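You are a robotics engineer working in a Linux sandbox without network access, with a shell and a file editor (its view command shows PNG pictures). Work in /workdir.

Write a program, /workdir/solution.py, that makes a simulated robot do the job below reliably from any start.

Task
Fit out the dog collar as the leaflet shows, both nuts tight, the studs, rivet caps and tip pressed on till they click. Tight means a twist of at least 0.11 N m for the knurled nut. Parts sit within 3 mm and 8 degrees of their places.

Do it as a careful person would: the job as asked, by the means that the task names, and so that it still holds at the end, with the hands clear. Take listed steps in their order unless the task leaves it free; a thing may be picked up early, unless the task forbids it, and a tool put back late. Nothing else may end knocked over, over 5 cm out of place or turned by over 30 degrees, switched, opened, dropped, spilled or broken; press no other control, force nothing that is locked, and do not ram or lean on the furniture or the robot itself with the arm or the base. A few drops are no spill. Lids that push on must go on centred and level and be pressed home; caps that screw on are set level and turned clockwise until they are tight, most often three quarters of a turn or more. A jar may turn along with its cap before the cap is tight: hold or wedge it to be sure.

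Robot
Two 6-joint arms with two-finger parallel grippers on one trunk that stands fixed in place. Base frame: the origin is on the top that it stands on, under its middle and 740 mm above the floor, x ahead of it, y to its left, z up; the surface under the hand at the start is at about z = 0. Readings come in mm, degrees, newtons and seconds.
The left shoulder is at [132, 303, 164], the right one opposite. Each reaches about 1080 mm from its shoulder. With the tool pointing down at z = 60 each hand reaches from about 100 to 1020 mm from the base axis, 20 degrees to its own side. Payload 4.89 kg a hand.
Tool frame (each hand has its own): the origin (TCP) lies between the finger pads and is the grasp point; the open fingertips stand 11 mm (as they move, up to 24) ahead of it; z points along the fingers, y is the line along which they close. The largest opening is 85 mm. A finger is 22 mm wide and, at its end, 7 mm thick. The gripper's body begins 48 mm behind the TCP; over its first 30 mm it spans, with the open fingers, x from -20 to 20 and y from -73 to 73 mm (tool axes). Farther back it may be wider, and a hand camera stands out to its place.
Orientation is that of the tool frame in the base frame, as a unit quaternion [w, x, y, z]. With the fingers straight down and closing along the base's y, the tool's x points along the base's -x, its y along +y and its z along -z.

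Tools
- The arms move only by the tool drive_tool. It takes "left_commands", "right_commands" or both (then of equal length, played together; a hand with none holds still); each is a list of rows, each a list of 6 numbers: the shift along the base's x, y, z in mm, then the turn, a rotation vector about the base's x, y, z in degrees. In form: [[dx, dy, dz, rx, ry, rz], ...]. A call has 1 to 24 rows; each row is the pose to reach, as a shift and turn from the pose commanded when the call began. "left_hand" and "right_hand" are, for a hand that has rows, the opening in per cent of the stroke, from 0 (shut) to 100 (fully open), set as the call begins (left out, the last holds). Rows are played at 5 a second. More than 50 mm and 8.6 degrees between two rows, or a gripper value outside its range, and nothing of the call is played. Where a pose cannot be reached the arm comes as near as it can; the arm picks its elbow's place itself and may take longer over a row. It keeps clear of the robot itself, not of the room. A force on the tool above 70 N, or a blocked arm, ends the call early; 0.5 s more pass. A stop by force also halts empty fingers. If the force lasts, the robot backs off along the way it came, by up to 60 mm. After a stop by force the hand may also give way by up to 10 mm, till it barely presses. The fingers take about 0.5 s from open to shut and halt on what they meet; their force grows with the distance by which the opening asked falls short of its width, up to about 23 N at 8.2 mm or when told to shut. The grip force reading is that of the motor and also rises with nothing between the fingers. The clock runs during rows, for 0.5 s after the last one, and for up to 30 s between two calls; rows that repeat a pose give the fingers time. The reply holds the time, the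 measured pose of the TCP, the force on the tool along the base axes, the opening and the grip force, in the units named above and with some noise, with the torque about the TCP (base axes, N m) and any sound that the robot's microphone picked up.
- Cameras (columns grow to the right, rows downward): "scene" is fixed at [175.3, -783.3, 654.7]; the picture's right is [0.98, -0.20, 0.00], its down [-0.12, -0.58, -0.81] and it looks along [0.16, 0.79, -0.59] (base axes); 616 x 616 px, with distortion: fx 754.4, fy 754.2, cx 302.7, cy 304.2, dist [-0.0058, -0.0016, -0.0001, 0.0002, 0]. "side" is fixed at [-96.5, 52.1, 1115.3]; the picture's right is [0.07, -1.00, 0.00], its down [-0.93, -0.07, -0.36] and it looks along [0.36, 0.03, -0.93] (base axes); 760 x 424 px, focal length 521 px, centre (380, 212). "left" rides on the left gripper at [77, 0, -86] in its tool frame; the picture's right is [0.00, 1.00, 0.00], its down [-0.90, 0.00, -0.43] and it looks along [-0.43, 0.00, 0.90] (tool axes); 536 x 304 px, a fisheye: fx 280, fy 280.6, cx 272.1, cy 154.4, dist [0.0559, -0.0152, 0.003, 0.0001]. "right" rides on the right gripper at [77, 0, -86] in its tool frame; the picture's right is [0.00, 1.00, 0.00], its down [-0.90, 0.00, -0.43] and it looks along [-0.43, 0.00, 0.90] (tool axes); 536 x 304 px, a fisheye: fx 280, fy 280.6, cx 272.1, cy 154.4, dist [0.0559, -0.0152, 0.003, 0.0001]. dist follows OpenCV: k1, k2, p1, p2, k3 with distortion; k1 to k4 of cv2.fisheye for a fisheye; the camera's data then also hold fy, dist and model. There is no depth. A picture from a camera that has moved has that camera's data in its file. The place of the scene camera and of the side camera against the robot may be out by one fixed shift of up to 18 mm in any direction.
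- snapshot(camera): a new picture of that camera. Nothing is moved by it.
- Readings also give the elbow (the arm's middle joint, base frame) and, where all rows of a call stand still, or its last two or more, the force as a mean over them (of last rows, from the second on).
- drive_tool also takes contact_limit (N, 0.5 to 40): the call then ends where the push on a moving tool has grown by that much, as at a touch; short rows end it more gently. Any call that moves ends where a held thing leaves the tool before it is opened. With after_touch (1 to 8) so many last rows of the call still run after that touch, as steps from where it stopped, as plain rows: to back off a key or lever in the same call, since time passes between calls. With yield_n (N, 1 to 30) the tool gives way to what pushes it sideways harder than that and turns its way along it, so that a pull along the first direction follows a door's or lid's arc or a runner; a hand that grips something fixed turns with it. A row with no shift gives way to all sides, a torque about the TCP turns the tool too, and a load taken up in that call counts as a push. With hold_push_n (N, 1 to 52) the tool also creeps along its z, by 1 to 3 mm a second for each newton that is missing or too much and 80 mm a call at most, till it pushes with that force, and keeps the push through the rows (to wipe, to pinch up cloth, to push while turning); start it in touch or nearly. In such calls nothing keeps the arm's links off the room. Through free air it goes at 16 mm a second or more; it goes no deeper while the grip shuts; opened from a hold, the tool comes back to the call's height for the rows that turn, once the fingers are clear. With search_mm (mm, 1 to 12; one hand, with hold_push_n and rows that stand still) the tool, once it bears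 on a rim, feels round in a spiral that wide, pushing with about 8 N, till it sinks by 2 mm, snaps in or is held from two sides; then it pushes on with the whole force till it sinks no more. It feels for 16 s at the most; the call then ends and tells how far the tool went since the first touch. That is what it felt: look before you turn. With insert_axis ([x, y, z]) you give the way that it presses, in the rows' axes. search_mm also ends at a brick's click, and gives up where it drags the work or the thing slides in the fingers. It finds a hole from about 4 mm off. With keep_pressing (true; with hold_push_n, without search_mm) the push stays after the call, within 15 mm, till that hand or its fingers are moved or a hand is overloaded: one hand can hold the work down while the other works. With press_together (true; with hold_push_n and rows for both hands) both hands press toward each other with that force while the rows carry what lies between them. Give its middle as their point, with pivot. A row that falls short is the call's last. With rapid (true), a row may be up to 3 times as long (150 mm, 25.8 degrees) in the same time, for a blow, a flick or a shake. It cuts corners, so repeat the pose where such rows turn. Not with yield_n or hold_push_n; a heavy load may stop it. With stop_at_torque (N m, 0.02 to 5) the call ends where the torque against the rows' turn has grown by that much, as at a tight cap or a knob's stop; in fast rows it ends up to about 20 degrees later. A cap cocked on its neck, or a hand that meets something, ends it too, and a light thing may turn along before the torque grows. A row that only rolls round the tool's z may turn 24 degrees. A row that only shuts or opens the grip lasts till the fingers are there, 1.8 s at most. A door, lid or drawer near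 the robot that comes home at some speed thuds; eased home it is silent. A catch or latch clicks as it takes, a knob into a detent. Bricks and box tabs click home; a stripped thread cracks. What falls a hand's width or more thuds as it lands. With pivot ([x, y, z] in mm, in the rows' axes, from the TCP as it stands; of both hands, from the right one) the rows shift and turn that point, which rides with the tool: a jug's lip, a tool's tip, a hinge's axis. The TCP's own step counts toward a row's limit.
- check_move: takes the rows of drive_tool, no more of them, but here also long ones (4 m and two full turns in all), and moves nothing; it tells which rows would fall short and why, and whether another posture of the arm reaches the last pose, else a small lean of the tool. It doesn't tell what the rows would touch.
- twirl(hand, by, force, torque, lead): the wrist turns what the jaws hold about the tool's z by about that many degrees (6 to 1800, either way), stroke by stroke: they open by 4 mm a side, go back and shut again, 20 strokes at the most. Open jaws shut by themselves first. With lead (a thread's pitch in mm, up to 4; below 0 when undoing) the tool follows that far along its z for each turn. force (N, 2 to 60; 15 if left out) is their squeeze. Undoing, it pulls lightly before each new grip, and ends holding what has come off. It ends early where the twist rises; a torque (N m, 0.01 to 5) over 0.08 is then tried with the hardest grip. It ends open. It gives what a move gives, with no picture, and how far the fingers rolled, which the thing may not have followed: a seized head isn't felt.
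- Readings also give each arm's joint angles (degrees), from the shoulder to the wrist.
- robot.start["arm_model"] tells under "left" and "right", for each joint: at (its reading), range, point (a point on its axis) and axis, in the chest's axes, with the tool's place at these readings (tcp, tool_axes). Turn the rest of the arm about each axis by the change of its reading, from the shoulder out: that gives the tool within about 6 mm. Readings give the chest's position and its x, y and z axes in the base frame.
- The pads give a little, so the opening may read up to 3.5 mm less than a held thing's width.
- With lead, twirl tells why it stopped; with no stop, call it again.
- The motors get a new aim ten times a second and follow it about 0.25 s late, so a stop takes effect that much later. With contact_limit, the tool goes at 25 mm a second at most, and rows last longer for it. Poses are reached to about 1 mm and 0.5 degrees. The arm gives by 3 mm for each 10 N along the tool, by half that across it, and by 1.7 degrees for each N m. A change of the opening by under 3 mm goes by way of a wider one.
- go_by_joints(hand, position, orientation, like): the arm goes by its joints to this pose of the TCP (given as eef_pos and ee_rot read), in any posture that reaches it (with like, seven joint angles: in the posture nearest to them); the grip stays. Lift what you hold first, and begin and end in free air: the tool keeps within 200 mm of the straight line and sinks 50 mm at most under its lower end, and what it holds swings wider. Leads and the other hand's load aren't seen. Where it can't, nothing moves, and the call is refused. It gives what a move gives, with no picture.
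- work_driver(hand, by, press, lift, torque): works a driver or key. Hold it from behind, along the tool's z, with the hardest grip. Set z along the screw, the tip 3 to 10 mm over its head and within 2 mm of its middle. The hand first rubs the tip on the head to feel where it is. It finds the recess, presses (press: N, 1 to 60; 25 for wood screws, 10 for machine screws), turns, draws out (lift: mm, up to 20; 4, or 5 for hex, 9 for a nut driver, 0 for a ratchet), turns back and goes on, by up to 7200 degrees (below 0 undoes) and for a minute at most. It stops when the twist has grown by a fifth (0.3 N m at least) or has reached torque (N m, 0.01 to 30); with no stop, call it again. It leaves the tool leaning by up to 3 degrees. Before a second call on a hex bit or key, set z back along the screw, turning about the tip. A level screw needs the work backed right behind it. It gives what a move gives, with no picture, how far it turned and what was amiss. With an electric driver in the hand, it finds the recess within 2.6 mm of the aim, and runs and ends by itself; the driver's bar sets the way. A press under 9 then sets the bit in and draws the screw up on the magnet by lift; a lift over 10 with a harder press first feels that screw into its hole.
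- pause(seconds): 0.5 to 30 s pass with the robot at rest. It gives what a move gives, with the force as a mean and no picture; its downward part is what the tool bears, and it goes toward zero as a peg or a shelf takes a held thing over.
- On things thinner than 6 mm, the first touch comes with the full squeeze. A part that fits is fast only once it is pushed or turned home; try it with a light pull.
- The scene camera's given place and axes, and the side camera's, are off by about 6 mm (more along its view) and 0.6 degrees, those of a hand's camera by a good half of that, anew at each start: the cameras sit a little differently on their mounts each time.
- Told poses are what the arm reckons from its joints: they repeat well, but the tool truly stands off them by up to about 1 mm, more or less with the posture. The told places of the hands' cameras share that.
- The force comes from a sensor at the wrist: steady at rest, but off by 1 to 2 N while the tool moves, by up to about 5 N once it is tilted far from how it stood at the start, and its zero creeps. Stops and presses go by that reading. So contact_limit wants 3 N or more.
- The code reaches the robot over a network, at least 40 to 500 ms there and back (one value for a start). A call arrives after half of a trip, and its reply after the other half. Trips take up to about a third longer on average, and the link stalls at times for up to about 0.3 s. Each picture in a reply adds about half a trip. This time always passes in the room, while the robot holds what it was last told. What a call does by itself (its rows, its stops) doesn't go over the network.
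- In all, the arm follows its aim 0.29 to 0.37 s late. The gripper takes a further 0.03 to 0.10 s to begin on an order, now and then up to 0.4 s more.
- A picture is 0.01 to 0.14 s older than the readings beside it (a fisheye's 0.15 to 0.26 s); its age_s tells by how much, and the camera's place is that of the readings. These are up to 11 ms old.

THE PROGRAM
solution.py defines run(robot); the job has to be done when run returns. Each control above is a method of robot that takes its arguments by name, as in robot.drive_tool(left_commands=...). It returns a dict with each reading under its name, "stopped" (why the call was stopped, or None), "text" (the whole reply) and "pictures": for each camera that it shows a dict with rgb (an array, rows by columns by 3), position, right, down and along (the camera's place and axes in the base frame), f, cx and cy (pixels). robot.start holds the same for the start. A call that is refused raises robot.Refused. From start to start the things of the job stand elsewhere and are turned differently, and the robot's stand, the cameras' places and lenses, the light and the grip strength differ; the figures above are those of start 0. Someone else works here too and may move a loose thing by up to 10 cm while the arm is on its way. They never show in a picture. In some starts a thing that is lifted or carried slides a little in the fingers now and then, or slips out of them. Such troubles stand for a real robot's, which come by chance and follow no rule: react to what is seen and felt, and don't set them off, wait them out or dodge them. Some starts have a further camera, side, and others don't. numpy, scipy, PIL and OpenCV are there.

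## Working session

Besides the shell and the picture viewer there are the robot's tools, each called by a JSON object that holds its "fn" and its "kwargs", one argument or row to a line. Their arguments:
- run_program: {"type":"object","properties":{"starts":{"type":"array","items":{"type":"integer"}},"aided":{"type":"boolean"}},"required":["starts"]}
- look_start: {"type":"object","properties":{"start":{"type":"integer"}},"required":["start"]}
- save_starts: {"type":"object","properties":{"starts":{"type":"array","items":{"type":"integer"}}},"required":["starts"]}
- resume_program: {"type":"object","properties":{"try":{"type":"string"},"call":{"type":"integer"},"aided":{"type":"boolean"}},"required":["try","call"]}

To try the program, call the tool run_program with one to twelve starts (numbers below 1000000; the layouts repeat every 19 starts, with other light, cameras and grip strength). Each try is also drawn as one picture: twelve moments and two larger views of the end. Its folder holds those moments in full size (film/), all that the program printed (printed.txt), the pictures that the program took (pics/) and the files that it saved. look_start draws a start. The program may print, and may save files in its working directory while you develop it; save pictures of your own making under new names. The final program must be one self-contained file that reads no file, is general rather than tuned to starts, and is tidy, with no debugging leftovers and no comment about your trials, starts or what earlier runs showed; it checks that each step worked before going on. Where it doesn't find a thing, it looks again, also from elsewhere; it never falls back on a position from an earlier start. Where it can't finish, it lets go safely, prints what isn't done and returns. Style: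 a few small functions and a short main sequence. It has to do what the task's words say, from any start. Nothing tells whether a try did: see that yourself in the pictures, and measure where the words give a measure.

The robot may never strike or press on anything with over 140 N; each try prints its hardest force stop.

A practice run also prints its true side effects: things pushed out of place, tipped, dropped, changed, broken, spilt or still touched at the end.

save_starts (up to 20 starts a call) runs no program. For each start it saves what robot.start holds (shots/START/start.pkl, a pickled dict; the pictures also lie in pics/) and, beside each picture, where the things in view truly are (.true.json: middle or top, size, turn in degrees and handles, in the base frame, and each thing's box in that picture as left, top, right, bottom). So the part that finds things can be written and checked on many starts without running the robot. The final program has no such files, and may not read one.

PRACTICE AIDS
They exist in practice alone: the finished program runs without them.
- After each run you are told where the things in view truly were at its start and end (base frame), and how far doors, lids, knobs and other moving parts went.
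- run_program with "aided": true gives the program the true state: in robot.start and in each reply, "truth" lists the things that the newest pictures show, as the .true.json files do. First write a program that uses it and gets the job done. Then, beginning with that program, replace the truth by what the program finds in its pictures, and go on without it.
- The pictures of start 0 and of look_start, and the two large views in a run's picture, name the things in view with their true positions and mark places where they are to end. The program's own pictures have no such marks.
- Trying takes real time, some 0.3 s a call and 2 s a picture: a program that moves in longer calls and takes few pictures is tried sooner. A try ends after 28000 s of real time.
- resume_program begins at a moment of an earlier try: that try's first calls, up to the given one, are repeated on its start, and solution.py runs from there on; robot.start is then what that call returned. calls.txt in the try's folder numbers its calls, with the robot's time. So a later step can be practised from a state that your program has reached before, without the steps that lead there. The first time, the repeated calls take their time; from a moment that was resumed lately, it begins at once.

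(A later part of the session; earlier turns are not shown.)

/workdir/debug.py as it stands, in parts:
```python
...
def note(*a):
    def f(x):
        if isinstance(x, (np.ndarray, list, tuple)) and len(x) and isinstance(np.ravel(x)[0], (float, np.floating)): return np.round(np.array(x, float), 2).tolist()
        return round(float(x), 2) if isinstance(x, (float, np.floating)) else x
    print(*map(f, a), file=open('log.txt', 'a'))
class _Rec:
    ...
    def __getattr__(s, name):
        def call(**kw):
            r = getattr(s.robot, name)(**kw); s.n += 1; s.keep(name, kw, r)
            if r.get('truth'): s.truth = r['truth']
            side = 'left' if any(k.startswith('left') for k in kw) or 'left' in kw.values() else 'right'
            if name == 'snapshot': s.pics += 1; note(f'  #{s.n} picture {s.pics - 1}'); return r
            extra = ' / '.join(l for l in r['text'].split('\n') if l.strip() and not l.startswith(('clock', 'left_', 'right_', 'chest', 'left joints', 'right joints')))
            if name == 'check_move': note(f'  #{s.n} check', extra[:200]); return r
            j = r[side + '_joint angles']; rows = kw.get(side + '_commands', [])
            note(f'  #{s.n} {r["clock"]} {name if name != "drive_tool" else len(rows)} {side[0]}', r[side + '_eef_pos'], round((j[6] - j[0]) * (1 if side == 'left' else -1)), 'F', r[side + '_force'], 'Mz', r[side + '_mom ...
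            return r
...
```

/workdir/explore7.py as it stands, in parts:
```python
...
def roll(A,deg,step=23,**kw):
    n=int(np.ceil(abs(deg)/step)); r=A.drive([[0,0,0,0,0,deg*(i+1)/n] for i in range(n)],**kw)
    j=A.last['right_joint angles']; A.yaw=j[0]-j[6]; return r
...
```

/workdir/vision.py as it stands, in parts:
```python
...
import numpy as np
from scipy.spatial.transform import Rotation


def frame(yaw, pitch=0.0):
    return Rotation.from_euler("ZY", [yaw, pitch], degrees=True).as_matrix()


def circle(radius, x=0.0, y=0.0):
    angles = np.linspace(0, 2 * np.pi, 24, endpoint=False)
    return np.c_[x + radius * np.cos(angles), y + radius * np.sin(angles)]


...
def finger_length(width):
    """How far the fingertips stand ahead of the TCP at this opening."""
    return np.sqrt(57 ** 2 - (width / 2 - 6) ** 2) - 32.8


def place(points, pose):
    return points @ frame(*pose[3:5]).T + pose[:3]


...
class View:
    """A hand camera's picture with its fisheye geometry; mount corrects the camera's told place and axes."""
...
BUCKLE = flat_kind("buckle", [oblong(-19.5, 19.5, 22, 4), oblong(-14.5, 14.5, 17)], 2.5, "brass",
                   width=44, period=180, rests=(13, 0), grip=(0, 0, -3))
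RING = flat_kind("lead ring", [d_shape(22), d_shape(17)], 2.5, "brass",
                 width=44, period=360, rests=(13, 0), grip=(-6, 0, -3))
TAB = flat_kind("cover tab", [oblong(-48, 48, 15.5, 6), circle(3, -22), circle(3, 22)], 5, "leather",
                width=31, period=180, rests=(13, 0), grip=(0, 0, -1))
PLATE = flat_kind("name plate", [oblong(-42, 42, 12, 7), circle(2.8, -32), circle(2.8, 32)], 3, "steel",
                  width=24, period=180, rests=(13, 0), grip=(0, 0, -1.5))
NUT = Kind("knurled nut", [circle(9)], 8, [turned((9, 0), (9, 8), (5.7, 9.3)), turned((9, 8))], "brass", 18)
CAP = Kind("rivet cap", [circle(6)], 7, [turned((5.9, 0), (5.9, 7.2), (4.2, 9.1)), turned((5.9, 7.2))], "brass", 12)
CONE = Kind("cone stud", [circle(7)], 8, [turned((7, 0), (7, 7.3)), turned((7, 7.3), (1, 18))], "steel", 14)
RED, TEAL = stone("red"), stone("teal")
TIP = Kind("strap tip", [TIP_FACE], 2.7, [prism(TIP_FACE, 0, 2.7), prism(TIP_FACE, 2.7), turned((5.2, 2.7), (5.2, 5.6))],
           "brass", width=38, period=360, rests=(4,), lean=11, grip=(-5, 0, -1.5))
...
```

View /workdir/v/a.png

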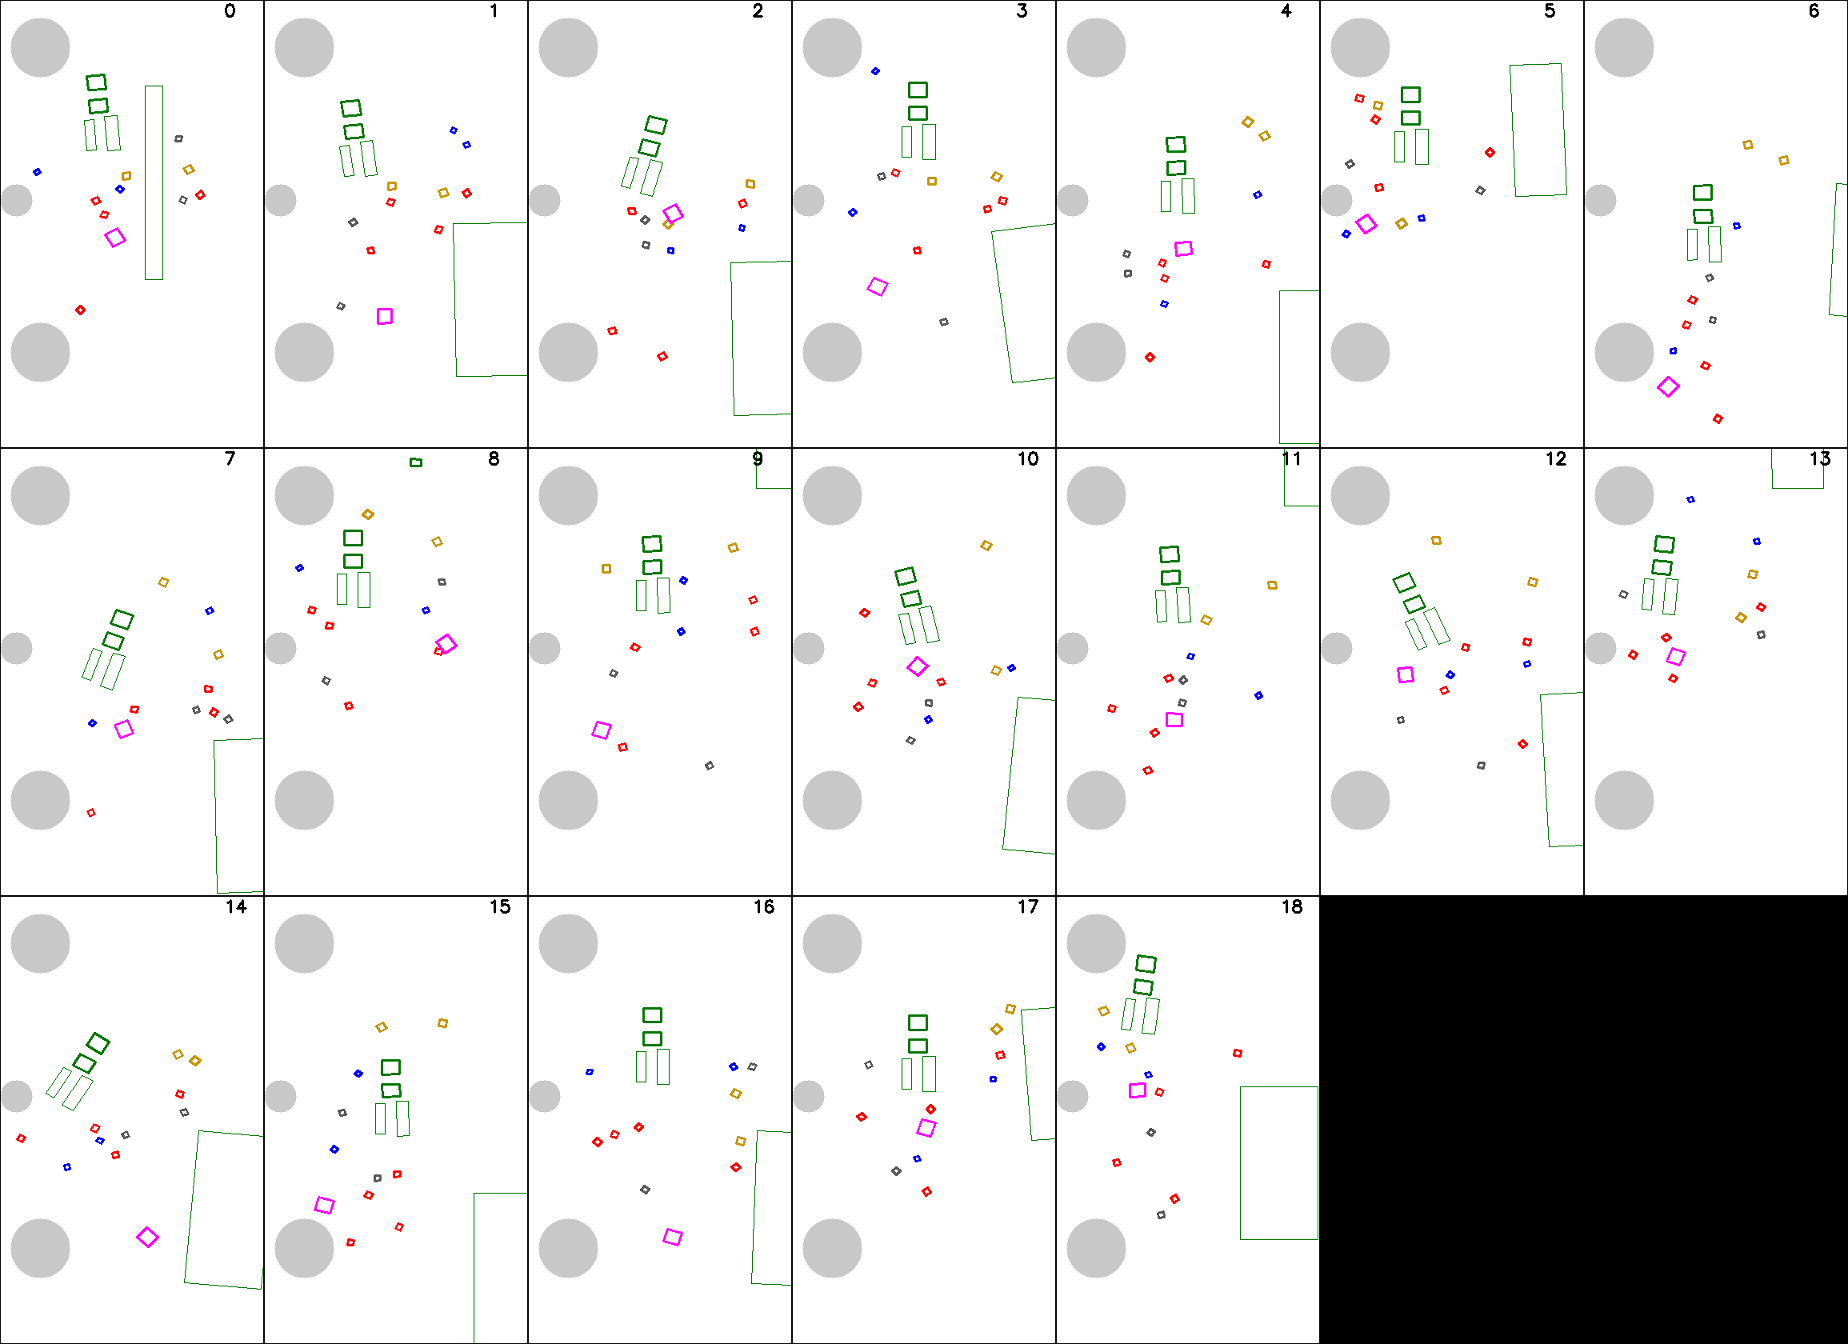

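```bash
cd /workdir && cat > motion.py <<'E'
def attitude(yaw, pitch=0.0):
    """Tool axes with the fingers down, pitched about their closing line, then turned about z."""
    return frame(yaw, 180 + pitch)


def raised(pose, z):
    return np.r_[pose[:2], max(pose[2], z), pose[3:]]


class Hand:
    """One arm. A pose is (x, y, z, yaw, pitch), with the yaw counted through whole turns."""

    def __init__(self, robot, side):
        self.robot, self.side = robot, side
        self.sign = 1 if side == "left" else -1
        self.base = np.array(robot.start["arm_model"][side]["point"][0][:2])
        self.mount = np.zeros(6)
        self.read(robot.start)
        self.aim, self.aim_axes = self.pose, self.axes

    def read(self, reply):
        self.axes = Rotation.from_quat(np.roll(reply[self.side + "_ee_rot"], -1)).as_matrix()
        joints = reply[self.side + "_joint angles"]
        yaw = nearest(np.degrees(np.arctan2(-self.axes[0, 1], self.axes[1, 1])), self.sign * (joints[6] - joints[0]))
        pitch = np.degrees(np.arctan2(self.axes[2, 0], -self.axes[2, 2]))
        self.pose = np.r_[reply[self.side + "_eef_pos"], yaw, pitch]
        self.width = reply[self.side + "_width"]
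        self.push = reply[self.side + "_force"][2]
        self.twist = reply[self.side + "_moment"][2]
        return reply

    def steps(self, way, mm, degrees):
        poses, last = [], self.aim
        for pose in np.array(way, float):
            change = pose - last
            count = np.ceil(max(np.linalg.norm(change[:3]) / mm, np.hypot(*change[3:]) / degrees) - 1e-6)
            poses += list(np.linspace(last, pose, int(count) + 1)[1:])
            last = pose
        return poses + [last]

    def rows(self, poses):
        rows = []
        for pose in poses:
            turn = Rotation.from_matrix(attitude(*pose[3:]) @ self.aim_axes.T).as_rotvec(degrees=True)
            if turn[2] * (pose[3] - self.aim[3]) < -90 ** 2:
                turn *= 1 - 360 / np.linalg.norm(turn)
            rows.append(np.round([*(pose[:3] - self.aim[:3]), *turn], 4).tolist())
        return {self.side + "_commands": rows}

    def glide(self, way, width=None, mm=45, degrees=7.2, **options):
        """Drive through these poses in straight lines; returns the last reply."""
        poses = self.steps(way, mm, degrees)
        if width is not None:
            options[self.side + "_hand"] = min(100.0, width / 0.85)
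        for first in range(0, len(poses), 24):
            part = poses[first:first + 24]
            reply = self.read(self.robot.drive_tool(**self.rows(part), **options))
            self.aim, self.aim_axes = part[-1], attitude(*part[-1][3:])
            if reply["stopped"] or "out of reach" in reply["text"]:
                break
        tolerance = 0.3 if mm < 3 else 1.2
        self.aim = np.where(np.abs(self.pose - self.aim) > [tolerance] * 3 + [1, 1], self.pose, self.aim)
        if np.abs(self.axes - self.aim_axes).max() > np.radians(1):
            self.aim, self.aim_axes = np.r_[self.aim[:3], self.pose[3:]], self.axes
        return reply

    def grip(self, width):
        return self.glide([self.aim], width)

    def reaches(self, way):
        return "every row is in reach" in self.robot.check_move(**self.rows(self.steps(way, 1000, 60)))["text"]

    def look(self):
        return View(self.robot.snapshot(camera=self.side)["pictures"][self.side], self.mount, self.width)

    def swing(self, bearing, radius, z, yaw):
        """Turn the arm about its base, drawn in and high, to a new place."""
        self.glide([raised(self.aim, HIGH)])
        offset = self.aim[:2] - self.base
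        first = [np.degrees(np.arctan2(offset[1], offset[0])), np.hypot(*offset), *self.aim[2:]]
        way = np.linspace(first, [bearing, radius, z, yaw, 0], 7)
        way[:, 1:3] = np.array([np.interp(range(7), [0, 3, 4, 6], [first[1 + k], *[(220, 540)[k]] * 2, (radius, z)[k]]) for k in (0, 1)]).T
        self.glide([[*(self.base + r * frame(angle)[:2, 0]), *rest] for angle, r, *rest in way[1:]])

    def park(self):
        self.swing(-128 * self.sign, 220, 540, -90 * self.sign)

    def unpark(self):
        self.swing(-30 * self.sign, 310, HIGH, 0)
E
python3 - <<'E'
s=open('/workdir/vision.py').read()
s=s.replace('''def circle(radius''','''def nearest(angle, other, period=360):
    """The angle, changed by whole periods to lie nearest to the other one."""
    return other + (angle - other + period / 2) % period - period / 2


def circle(radius''',1)
s=s.replace('''from scipy.spatial.transform import Rotation

''','''from scipy.spatial.transform import Rotation

HIGH = 340.0

''',1)
open('/workdir/vision.py','w').write(s)
s=open('/workdir/debug.py').read()
s=s.replace("'left joints', 'right joints')","'left joints', 'right joints', 'head pan')")
s=s.replace("if name == 'check_move': note(f'  #{s.n} check', extra[:200]); return r","if name == 'check_move': s.why = extra; return r")
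s=s.replace("if r.get('truth'): s.truth = r['truth']","if r.get('truth'): s.truth = r['truth']")
open('/workdir/debug.py','w').write(s)
E
cat > explore10.py <<'E'
SURVEY = [(390, 330, 250, 0, 5), (390, 100, 250, 0, 5), (390, -150, 250, 0, 5), (390, -400, 250, 0, 5),
          (330, -520, 250, 0, 45), (320, -300, 250, 0, 45), (290, -110, 250, 0, 38), (290, 110, 250, 0, 38), (290, 300, 250, 0, 38)]
KN = {'buckle': BUCKLE, 'lead ring': RING, 'cover tab': TAB, 'name plate': PLATE, 'knurled nut': NUT, 'rivet cap': CAP, 'stone stud': RED, 'cone stud': CONE, 'strap tip': TIP}
def route(hand, pose, far):
    start = hand.aim
    low = 240 if min(start[1], pose[1]) > -150 else 330
    a, b = raised(start, 70), raised(pose, 70)
    return [a] + [np.r_[np.clip(p[0], low, max(low, far)), p[1:]] for p in (a, b)] + [b, pose]
def run(robot):
    R, L = Hand(robot, 'right'), Hand(robot, 'left')
    L.park()
    R.glide([raised(R.aim, HIGH), (370, R.aim[1], HIGH, 0, 0), (390, 20, HIGH, 0, 10)]); R.look()
    T = {}
    def gather():
        for t in REC.truth or []: T[(t['name'], round(t['centre'][0] / 3), round(t['centre'][1] / 3))] = t
    gather()
    for p in SURVEY:
        R.glide([p]); R.look(); gather()
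    st = [t for t in T.values() if t['name'] == 'collar strap'][0]
    sp = np.array([*st['centre'][:2], 0, st['yaw'], 0.]); far = sp[0]
    for yaw in (-90, 0, 90):
        p = np.r_[place(np.array([-150., 0, 70]), sp), yaw, 0]
        R.glide(route(R, p, far) if yaw == -90 else [p]); R.look()
    for u, yaws in ((250, (-90, 90)), (155, (0,)), (-239, (-90, 90)), (-205, (-115, 135))):
        for yaw in yaws:
            p = np.r_[place(np.array([u, 0, 35.]), sp), yaw, 0]; ok = R.reaches(route(R, p, far)); note('SEAT', u, p, ok, '' if ok else REC.why[:150])
    for t in sorted([t for t in T.values() if t['name'] in KN], key=lambda t: (KN[t['name']].width, t['centre'][1])):
        k = KN[t['name']]; c = np.array(t['centre'], float)
        R.grip(k.width + 12)
        yaws = [y for y in (t['yaw'] + np.arange(-360, 361, 180) if k.period else np.arange(-105, 146, 15)) if -116 <= y <= 146]
        cands = sorted([(abs(p) * 10 + abs(y), y, p) for y in yaws for p in (0, 15, -15, 25, -25, 35, -35) if c[0] < far or (abs(y) <= 92 and p == 0)])
        for n, (_, y, p) in enumerate(cands):
            g = np.r_[np.r_[c[:2], t['foot_top_z'][0] * (k.rests[0] > 10) + 2 + 8 * abs(np.sin(np.radians(p)))] - attitude(y, p)[:, 2] * finger_length(k.width), y, p]
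            if R.reaches(route(R, g, far)): break
        else:
            note('NOREACH', t['name'], c, t['yaw'], REC.why[:200]); continue
        note('GRASP', t['name'], c, t['yaw'], 'n', n, y, p)
        R.glide(route(R, g + [0, 0, 60, 0, 0], far)); R.look()
        R.glide([g + [0, 0, 28, 0, 0]], mm=10); R.glide([g + [0, 0, 25, 0, 0]], mm=1.5); R.look(); note('   aim', R.pose - (g + [0, 0, 25, 0, 0]))
    R.glide(route(R, np.array([330, -100, 200, 0, 0.]), far), 85); R.park(); L.unpark(); L.glide([(330, 100, 200, 0, 0)]); L.park(); R.unpark()
E
cat > build.sh <<'E'
#!/bin/sh
# usage: build.sh parts...  -> solution.py
for f in "$@"; do cat $f; echo; echo; done | cat -s | python3 -c "
import sys,re
s=sys.stdin.read()
s=re.sub(r'\n\n(?=(def |class |@dataclass))', '\n\n\n', s)
open('/workdir/solution.py','w').write(s.rstrip()+'\n')"
python3 -m py_compile /workdir/solution.py && wc -l /workdir/solution.py
E
chmod +x build.sh; ./build.sh vision.py motion.py explore10.py debug.py
```

```text
452 /workdir/solution.py
```

{"fn": "run_program", "kwargs": {
  "starts": [1,6,9,18],
  "aided": true
}}

```text
start 1: the program ran to its end; ended at 209 s after 210 calls; force stops 0; side effects: none; picture: runs/013_start1/film.png
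truly, at the start (base frame, mm): buckle middle [178.0, 252.0, 16.0], turned -83.0 degrees; lead ring middle [185.0, 188.0, 16.0], turned -83.0 degrees; cover tab middle [222.0, 114.0, 16.0], turned -83.0 degrees; name plate middle [167.0, 107.0, 15.0], turned -83.0 degrees; knurled nut middle [409.0, 20.0, 5.0], turned -71.0 degrees; rivet cap middle [467.0, 152.0, 5.0], turned 19.0 degrees; knurled nut middle [280.0, 38.0, 5.0], turned -177.0 degrees; rivet cap middle [434.0, 192.0, 5.0], turned 159.0 degrees; stone stud middle [277.0, -6.0, 7.0], turned 71.0 degrees; cone stud middle [183.0, -62.0, 9.0], turned 38.0 degrees; stone stud middle [227.0, -139.0, 7.0], turned -173.0 degrees; stone stud middle [467.0, 19.0, 7.0], turned 36.0 degrees; cone stud middle [152.0, -292.0, 9.0], turned -23.0 degrees; stone stud middle [397.0, -81.0, 7.0], turned 162.0 degrees; strap tip middle [262.0, -320.0, 5.0], turned 1.0 degrees; leaflet middle [533.0, -274.0, 133.0], turned -89.0 degrees
truly, at the end (base frame, mm): buckle middle [178.0, 252.0, 16.0], turned -83.0 degrees; lead ring middle [185.0, 188.0, 16.0], turned -83.0 degrees; cover tab middle [222.0, 114.0, 16.0], turned -83.0 degrees; name plate middle [167.0, 107.0, 15.0], turned -83.0 degrees; knurled nut middle [409.0, 20.0, 5.0], turned -71.0 degrees; rivet cap middle [467.0, 152.0, 5.0], turned 19.0 degrees; knurled nut middle [280.0, 38.0, 5.0], turned -177.0 degrees; rivet cap middle [434.0, 192.0, 5.0], turned 159.0 degrees; stone stud middle [277.0, -6.0, 7.0], turned 71.0 degrees; cone stud middle [183.0, -62.0, 9.0], turned 38.0 degrees; stone stud middle [227.0, -139.0, 7.0], turned -173.0 degrees; stone stud middle [467.0, 19.0, 7.0], turned 36.0 degrees; cone stud middle [152.0, -292.0, 9.0],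 turned -23.0 degrees; stone stud middle [397.0, -81.0, 7.0], turned 162.0 degrees; strap tip middle [262.0, -320.0, 5.0], turned 1.0 degrees; leaflet middle [533.0, -274.0, 133.0], turned -89.0 degrees
real 152 from 18:29:56

start 6: the program ran to its end; ended at 259 s after 312 calls; force stops 0; side effects: none; picture: runs/013_start6/film.png
truly, at the start (base frame, mm): buckle middle [257.0, 20.0, 16.0], turned -89.0 degrees; lead ring middle [258.0, -45.0, 16.0], turned -89.0 degrees; cover tab middle [287.0, -122.0, 16.0], turned -89.0 degrees; name plate middle [231.0, -123.0, 15.0], turned -89.0 degrees; knurled nut middle [460.0, 109.0, 5.0], turned -166.0 degrees; rivet cap middle [183.0, -415.0, 5.0], turned -176.0 degrees; knurled nut middle [370.0, 152.0, 5.0], turned 8.0 degrees; rivet cap middle [342.0, -71.0, 5.0], turned 4.0 degrees; stone stud middle [232.0, -275.0, 7.0], turned 63.0 degrees; cone stud middle [282.0, -330.0, 9.0], turned 172.0 degrees; stone stud middle [295.0, -602.0, 7.0], turned -37.0 degrees; stone stud middle [217.0, -344.0, 7.0], turned -23.0 degrees; cone stud middle [274.0, -214.0, 9.0], turned -66.0 degrees; stone stud middle [264.0, -456.0, 7.0], turned 148.0 degrees; strap tip middle [171.0, -514.0, 5.0], turned -41.0 degrees; pattern card middle [646.0, -139.0, 76.0], turned -93.0 degrees
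truly, at the end (base frame, mm): buckle middle [257.0, 20.0, 16.0], turned -89.0 degrees; lead ring middle [258.0, -45.0, 16.0], turned -89.0 degrees; cover tab middle [287.0, -122.0, 16.0], turned -89.0 degrees; name plate middle [231.0, -123.0, 15.0], turned -89.0 degrees; knurled nut middle [460.0, 109.0, 5.0], turned -166.0 degrees; rivet cap middle [183.0, -415.0, 5.0], turned -176.0 degrees; knurled nut middle [370.0, 152.0, 5.0], turned 8.0 degrees; rivet cap middle [342.0, -71.0, 5.0], turned 4.0 degrees; stone stud middle [232.0, -275.0, 7.0], turned 63.0 degrees; cone stud middle [282.0, -330.0, 9.0], turned 172.0 degrees; stone stud middle [295.0, -602.0, 7.0], turned -37.0 degrees; stone stud middle [217.0, -344.0, 7.0], turned -23.0 degrees; cone stud middle [274.0, -214.0, 9.0], turned -66.0 degrees; stone stud middle [264.0, -456.0, 7.0], turned 148.0 degrees; strap tip middle [171.0, -514.0, 5.0], turned -41.0 degrees; collar strap middle [395.0, -252.0, 22.0], turned -90.0 degrees
real 189 from 18:29:57

start 9: the program ran to its end; ended at 244 s after 179 calls; force stops 0; side effects: none; picture: runs/013_start9/film.png
truly, at the start (base frame, mm): buckle middle [270.0, 286.0, 16.0], turned -89.0 degrees; lead ring middle [271.0, 222.0, 16.0], turned -89.0 degrees; cover tab middle [299.0, 145.0, 16.0], turned -89.0 degrees; name plate middle [243.0, 144.0, 15.0], turned -89.0 degrees; knurled nut middle [155.0, 218.0, 5.0], turned 90.0 degrees; rivet cap middle [343.0, 45.0, 5.0], turned 30.0 degrees; knurled nut middle [473.0, 276.0, 5.0], turned 19.0 degrees; rivet cap middle [349.0, 186.0, 5.0], turned 154.0 degrees; stone stud middle [228.0, 2.0, 7.0], turned -122.0 degrees; cone stud middle [414.0, -324.0, 9.0], turned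 119.0 degrees; stone stud middle [197.0, -273.0, 7.0], turned 15.0 degrees; stone stud middle [523.0, 132.0, 7.0], turned -69.0 degrees; cone stud middle [174.0, -70.0, 9.0], turned -113.0 degrees; stone stud middle [527.0, 45.0, 7.0], turned 26.0 degrees; strap tip middle [144.0, -226.0, 5.0], turned 162.0 degrees; pattern card middle [594.0, 620.0, 76.0], turned -90.0 degrees
truly, at the end (base frame, mm): buckle middle [270.0, 286.0, 16.0], turned -89.0 degrees; lead ring middle [271.0, 222.0, 16.0], turned -89.0 degrees; cover tab middle [299.0, 145.0, 16.0], turned -89.0 degrees; name plate middle [243.0, 144.0, 15.0], turned -89.0 degrees; knurled nut middle [155.0, 218.0, 5.0], turned 90.0 degrees; rivet cap middle [343.0, 45.0, 5.0], turned 30.0 degrees; knurled nut middle [473.0, 276.0, 5.0], turned 19.0 degrees; rivet cap middle [349.0, 186.0, 5.0], turned 154.0 degrees; stone stud middle [228.0, 2.0, 7.0], turned -122.0 degrees; cone stud middle [414.0, -324.0, 9.0], turned 119.0 degrees; stone stud middle [197.0, -273.0, 7.0], turned 15.0 degrees; stone stud middle [523.0, 132.0, 7.0], turned -69.0 degrees; cone stud middle [174.0, -70.0, 9.0], turned -113.0 degrees; stone stud middle [527.0, 45.0, 7.0], turned 26.0 degrees; strap tip middle [144.0, -226.0, 5.0], turned 162.0 degrees; tip rest middle [280.0, -225.0, 8.0], turned -90.0 degrees
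real 159 from 18:29:56

start 18: the program ran to its end; ended at 205 s after 218 calls; force stops 0; side effects: none; picture: runs/013_start18/film.png
truly, at the start (base frame, mm): buckle middle [185.0, 363.0, 16.0], turned -97.0 degrees; lead ring middle [178.0, 299.0, 16.0], turned -97.0 degrees; cover tab middle [197.0, 219.0, 16.0], turned -97.0 degrees; name plate middle [141.0, 225.0, 15.0], turned -97.0 degrees; knurled nut middle [80.0, 234.0, 5.0], turned 26.0 degrees; rivet cap middle [191.0, 58.0, 5.0], turned -169.0 degrees; knurled nut middle [147.0, 132.0, 5.0], turned 22.0 degrees; rivet cap middle [73.0, 135.0, 5.0], turned 49.0 degrees; stone stud middle [414.0, 118.0, 7.0], turned -10.0 degrees; cone stud middle [223.0, -327.0, 9.0], turned -80.0 degrees; stone stud middle [219.0, 10.0, 7.0], turned 155.0 degrees; stone stud middle [257.0, -283.0, 7.0], turned -56.0 degrees; cone stud middle [198.0, -100.0, 9.0], turned 54.0 degrees; stone stud middle [112.0, -183.0, 7.0], turned 101.0 degrees; strap tip middle [164.0, 16.0, 5.0], turned 93.0 degrees; leaflet middle [518.0, -184.0, 133.0], turned -90.0 degrees
truly, at the end (base frame, mm): buckle middle [185.0, 363.0, 16.0], turned -97.0 degrees; lead ring middle [178.0, 299.0, 16.0], turned -97.0 degrees; cover tab middle [197.0, 219.0, 16.0], turned -97.0 degrees; name plate middle [141.0, 225.0, 15.0], turned -97.0 degrees; knurled nut middle [80.0, 234.0, 5.0], turned 26.0 degrees; rivet cap middle [191.0, 58.0, 5.0], turned -169.0 degrees; knurled nut middle [147.0, 132.0, 5.0], turned 22.0 degrees; rivet cap middle [73.0, 135.0, 5.0], turned 49.0 degrees; stone stud middle [414.0, 118.0, 7.0], turned -10.0 degrees; cone stud middle [223.0, -327.0, 9.0], turned -80.0 degrees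; stone stud middle [219.0, 10.0, 7.0], turned 155.0 degrees; stone stud middle [257.0, -283.0, 7.0], turned -56.0 degrees; cone stud middle [198.0, -100.0, 9.0], turned 54.0 degrees; stone stud middle [112.0, -183.0, 7.0], turned 101.0 degrees; strap tip middle [164.0, 16.0, 5.0], turned 93.0 degrees; leaflet middle [518.0, -184.0, 133.0], turned -90.0 degrees
real 149 from 18:29:56
```

```bash
cd /workdir && for s in 1 6 9 18; do echo "== $s"; grep -E "SEAT|GRASP|NOREACH|Trace|Error|out of reach" runs/013_start$s/log.txt | cut -c1-260; done; grep aim runs/013_start1/log.txt | head; head -30 runs/013_start1/log.txt; tail -12 runs/013_start1/log.txt
```

```text
== 1
SEAT 250 [345.0, -202.0, 35.0, -90.0, 0.0] True 
SEAT 250 [345.0, -202.0, 35.0, 90.0, 0.0] True 
SEAT 155 [345.0, -107.0, 35.0, 0.0, 0.0] True 
SEAT -239 [345.0, 287.0, 35.0, -90.0, 0.0] True 
SEAT -239 [345.0, 287.0, 35.0, 90.0, 0.0] True 
SEAT -205 [345.0, 253.0, 35.0, -115.0, 0.0] True 
SEAT -205 [345.0, 253.0, 35.0, 135.0, 0.0] True 
GRASP rivet cap [467.0, 152.0, 5.0] 19.0 n 0 0 0
GRASP rivet cap [434.0, 192.0, 5.0] 159.0 n 0 0 0
GRASP cone stud [152.0, -292.0, 9.0] -23.0 n 58 30 25
GRASP cone stud [183.0, -62.0, 9.0] 38.0 n 0 0 0
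GRASP stone stud [227.0, -139.0, 7.0] -173.0 n 0 0 0
GRASP stone stud [397.0, -81.0, 7.0] 162.0 n 0 0 0
GRASP stone stud [277.0, -6.0, 7.0] 71.0 n 0 0 0
GRASP stone stud [467.0, 19.0, 7.0] 36.0 n 0 0 0
GRASP knurled nut [409.0, 20.0, 5.0] -71.0 n 0 0 0
GRASP knurled nut [280.0, 38.0, 5.0] -177.0 n 0 0 0
GRASP name plate [167.0, 107.0, 15.0] -83.0 n 0 -83.0 0
GRASP cover tab [222.0, 114.0, 16.0] -83.0 n 0 -83.0 0
GRASP strap tip [262.0, -320.0, 5.0] 1.0 n 2 1.0 15
GRASP lead ring [185.0, 188.0, 16.0] -83.0 n 0 -83.0 0
GRASP buckle [178.0, 252.0, 16.0] -83.0 n 0 -83.0 0
== 6
SEAT 250 [395.0, -502.0, 35.0, -90.0, 0.0] True 
SEAT 250 [395.0, -502.0, 35.0, 90.0, 0.0] True 
SEAT 155 [395.0, -407.0, 35.0, 0.0, 0.0] True 
SEAT -239 [395.0, -13.0, 35.0, -90.0, 0.0] True 
SEAT -239 [395.0, -13.0, 35.0, 90.0, 0.0] True 
SEAT -205 [395.0, -47.0, 35.0, -115.0, 0.0] True 
SEAT -205 [395.0, -47.0, 35.0, 135.0, 0.0] True 
GRASP rivet cap [183.0, -415.0, 5.0] -176.0 n 78 0 35
GRASP rivet cap [342.0, -71.0, 5.0] 4.0 n 0 0 0
GRASP cone stud [282.0, -330.0, 9.0] 172.0 n 18 0 15
GRASP cone stud [274.0, -214.0, 9.0] -66.0 n 0 0 0
GRASP stone stud [295.0, -602.0, 7.0] -37.0 n 0 0 0
GRASP stone stud [264.0, -456.0, 7.0] 148.0 n 18 0 15
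GRASP stone stud [217.0, -344.0, 7.0] -23.0 n 22 15 15
GRASP stone stud [232.0, -275.0, 7.0] 63.0 n 18 0 15
GRASP knurled nut [460.0, 109.0, 5.0] -166.0 n 0 0 0
GRASP knurled nut [370.0, 152.0, 5.0] 8.0 n 0 0 0
GRASP name plate [231.0, -123.0, 15.0] -89.0 n 0 -89.0 0
GRASP cover tab [287.0, -122.0, 16.0] -89.0 n 0 -89.0 0
GRASP strap tip [171.0, -514.0, 5.0] -41.0 n 7 -41.0 25
GRASP lead ring [258.0, -45.0, 16.0] -89.0 n 0 -89.0 0
GRASP buckle [257.0, 20.0, 16.0] -89.0 n 0 -89.0 0
== 9
SEAT 250 [395.0, -202.0, 35.0, -90.0, 0.0] True 
SEAT 250 [395.0, -202.0, 35.0, 90.0, 0.0] True 
SEAT 155 [395.0, -107.0, 35.0, 0.0, 0.0] True 
SEAT -239 [395.0, 287.0, 35.0, -90.0, 0.0] True 
SEAT -239 [395.0, 287.0, 35.0, 90.0, 0.0] True 
SEAT -205 [395.0, 253.0, 35.0, -115.0, 0.0] True 
SEAT -205 [395.0, 253.0, 35.0, 135.0, 0.0] True 
GRASP rivet cap [343.0, 45.0, 5.0] 30.0 n 0 0 0
GRASP rivet cap [349.0, 186.0, 5.0] 154.0 n 0 0 0
GRASP cone stud [414.0, -324.0, 9.0] 119.0 n 0 0 0
GRASP cone stud [174.0, -70.0, 9.0] -113.0 n 0 0 0
GRASP stone stud [197.0, -273.0, 7.0] 15.0 n 22 15 15
GRASP stone stud [228.0, 2.0, 7.0] -122.0 n 0 0 0
GRASP stone stud [527.0, 45.0, 7.0] 26.0 n 0 0 0
GRASP stone stud [523.0, 132.0, 7.0] -69.0 n 0 0 0
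GRASP knurled nut [155.0, 218.0, 5.0] 90.0 n 0 0 0
GRASP knurled nut [473.0, 276.0, 5.0] 19.0 n 0 0 0
GRASP name plate [243.0, 144.0, 15.0] -89.0 n 0 -89.0 0
GRASP cover tab [299.0, 145.0, 16.0] -89.0 n 0 -89.0 0
GRASP strap tip [144.0, -226.0, 5.0] 162.0 n 6 -18.0 35
GRASP lead ring [271.0, 222.0, 16.0] -89.0 n 0 -89.0 0
GRASP buckle [270.0, 286.0, 16.0] -89.0 n 0 -89.0 0
== 18
SEAT 250 [295.0, -152.0, 35.0, -90.0, 0.0] True 
SEAT 250 [295.0, -152.0, 35.0, 90.0, 0.0] True 
SEAT 155 [295.0, -57.0, 35.0, 0.0, 0.0] True 
SEAT -239 [295.0, 337.0, 35.0, -90.0, 0.0] True 
SEAT -239 [295.0, 337.0, 35.0, 90.0, 0.0] True 
SEAT -205 [295.0, 303.0, 35.0, -115.0, 0.0] True 
SEAT -205 [295.0, 303.0, 35.0, 135.0, 0.0] True 
GRASP rivet cap [191.0, 58.0, 5.0] -169.0 n 0 0 0
GRASP rivet cap [73.0, 135.0, 5.0] 49.0 n 0 0 0
GRASP cone stud [223.0, -327.0, 9.0] -80.0 n 22 15 15
GRASP cone stud [198.0, -100.0, 9.0] 54.0 n 0 0 0
GRASP stone stud [257.0, -283.0, 7.0] -56.0 n 18 0 15
GRASP stone stud [112.0, -183.0, 7.0] 101.0 n 18 0 15
GRASP stone stud [219.0, 10.0, 7.0] 155.0 n 0 0 0
GRASP stone stud [414.0, 118.0, 7.0] -10.0 n 0 0 0
GRASP knurled nut [147.0, 132.0, 5.0] 22.0 n 0 0 0
GRASP knurled nut [80.0, 234.0, 5.0] 26.0 n 0 0 0
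GRASP name plate [141.0, 225.0, 15.0] -97.0 n 0 83.0 0
GRASP cover tab [197.0, 219.0, 16.0] -97.0 n 0 83.0 0
GRASP strap tip [164.0, 16.0, 5.0] 93.0 n 0 -87.0 0
GRASP lead ring [178.0, 299.0, 16.0] -97.0 n 0 83.0 0
NOREACH buckle [185.0, 363.0, 16.0] -97.0 right hand would fall short: row 8, 9 (row 8: the arm would meet the robot's body; short by 19.0 mm and 0.0 degrees; no clear posture reaches the last pose from here; it does with the tool turned by [
   aim [0.0, 0.2, -0.2, -0.11, 0.0]
   aim [0.3, 0.3, 0.2, -0.11, 0.0]
   aim [0.05, -0.11, -0.01, -0.07, -0.11]
   aim [-0.2, 0.1, 0.11, 0.0, -0.0]
   aim [-0.3, 0.0, 0.31, 0.0, -0.0]
   aim [0.0, 0.1, -0.49, 0.0, -0.0]
   aim [0.1, 0.1, 0.51, 0.0, -0.0]
   aim [0.1, -0.1, -0.19, 0.0, -0.0]
   aim [-0.1, 0.2, -0.12, 0.0, -0.0]
   aim [-0.3, -0.1, -0.32, 0.0, -0.0]
  #1 1.4 3 l [571.7, 336.8, 339.9] 0 F [-0.3, 0.2, -0.5] Mz -0.02 w 85.1 0.0 
  #2 6.9 23 l [-75.1, 246.6, 539.4] -90 F [0.0, 0.9, -0.4] Mz 0.01 w 85.1 0.0 
  #3 10.1 12 r [389.4, 20.1, 340.0] 0 F [0.0, -0.6, 0.1] Mz -0.01 w 85.1 0.0 
  #4 picture 0
  #5 13.0 9 r [389.6, 330.5, 249.6] 0 F [0.6, -0.5, 0.0] Mz 0.0 w 85.1 0.1 
  #6 picture 1
  #7 15.5 7 r [390.4, 100.3, 250.0] 0 F [-0.1, 0.0, -0.1] Mz 0.0 w 85.1 0.0 
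  #8 picture 2
  #9 17.9 7 r [389.4, -149.5, 249.9] 0 F [0.3, -0.3, -0.1] Mz 0.0 w 85.1 0.0 
  #10 picture 3
  #11 20.4 7 r [389.1, -399.6, 250.4] 0 F [0.2, -0.3, -0.1] Mz 0.01 w 85.1 0.0 
  #12 picture 4
  #13 22.9 7 r [330.1, -519.7, 250.1] -8 F [0.0, -1.5, -0.2] Mz -0.16 w 85.1 0.1 
  #14 picture 5
  #15 25.2 6 r [320.0, -299.3, 250.1] 0 F [-0.1, -1.6, 0.0] Mz -0.18 w 85.1 0.0 
  #16 picture 6
  #17 27.5 6 r [289.7, -109.6, 250.1] 5 F [-0.3, -1.5, -0.5] Mz -0.12 w 85.1 0.1 
  #18 picture 7
  #19 29.8 6 r [289.8, 110.3, 249.3] 7 F [0.0, -1.4, -0.4] Mz -0.13 w 85.1 0.1 
  #20 picture 8
  #21 32.0 6 r [289.5, 300.3, 249.3] 7 F [-0.5, -1.4, -0.7] Mz -0.11 w 85.1 0.1 
  #22 picture 9
  #23 36.1 15 r [345.1, 198.5, 70.3] -90 F [0.3, 0.0, 0.1] Mz 0.0 w 85.1 0.1 
  #24 picture 10
  #25 40.0 14 r [345.1, 198.6, 70.3] 0 F [0.2, 0.0, 0.4] Mz 0.01 w 85.1 0.1 
  #26 picture 11
  #27 43.9 14 r [345.2, 198.2, 70.3] 90 F [0.1, -0.1, -0.1] Mz 0.02 w 85.1 0.1 
  #28 picture 12
SEAT 250 [345.0, -202.0, 35.0, -90.0, 0.0] True 
SEAT 250 [345.0, -202.0, 35.0, 90.0, 0.0] True 
  #200 picture 42
   aim [-0.4, -0.1, -0.41, -0.03, 0.01]
  #201 181.8 16 r [329.7, -99.8, 199.9] 0 F [0.5, 0.0, 0.1] Mz 0.0 w 84.9 0.0 
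  #202 183.7 5 r [330.1, -99.7, 339.7] 0 F [0.0, -0.2, -0.5] Mz -0.02 w 84.9 0.1 
  #203 188.3 19 r [-75.0, -246.8, 539.8] 90 F [0.5, 0.1, -0.2] Mz -0.01 w 84.9 0.1 
  #204 189.3 1 l [-75.1, 246.5, 539.4] -90 F [0.2, 0.5, -0.5] Mz 0.0 w 85.1 0.1 
  #205 194.2 20 l [328.6, 265.1, 339.9] 0 F [-0.6, -0.2, 0.1] Mz 0.0 w 85.1 0.1 
  #206 196.2 6 l [329.9, 99.7, 199.4] 0 F [-0.2, 0.4, -0.3] Mz -0.01 w 85.1 0.1 
  #207 198.0 5 l [330.1, 99.8, 339.4] 0 F [-0.2, 0.2, -0.3] Mz -0.01 w 85.1 0.2 
  #208 202.7 19 l [-75.1, 246.9, 539.5] -90 F [0.0, 0.1, -0.5] Mz 0.01 w 85.1 0.1 
  #209 203.7 1 r [-74.9, -246.7, 539.9] 90 F [-0.1, 0.0, -0.2] Mz -0.01 w 84.9 0.0 
  #210 208.5 20 r [329.1, -265.1, 340.3] 0 F [0.2, 0.3, 0.4] Mz 0.0 w 84.9 0.0 
```

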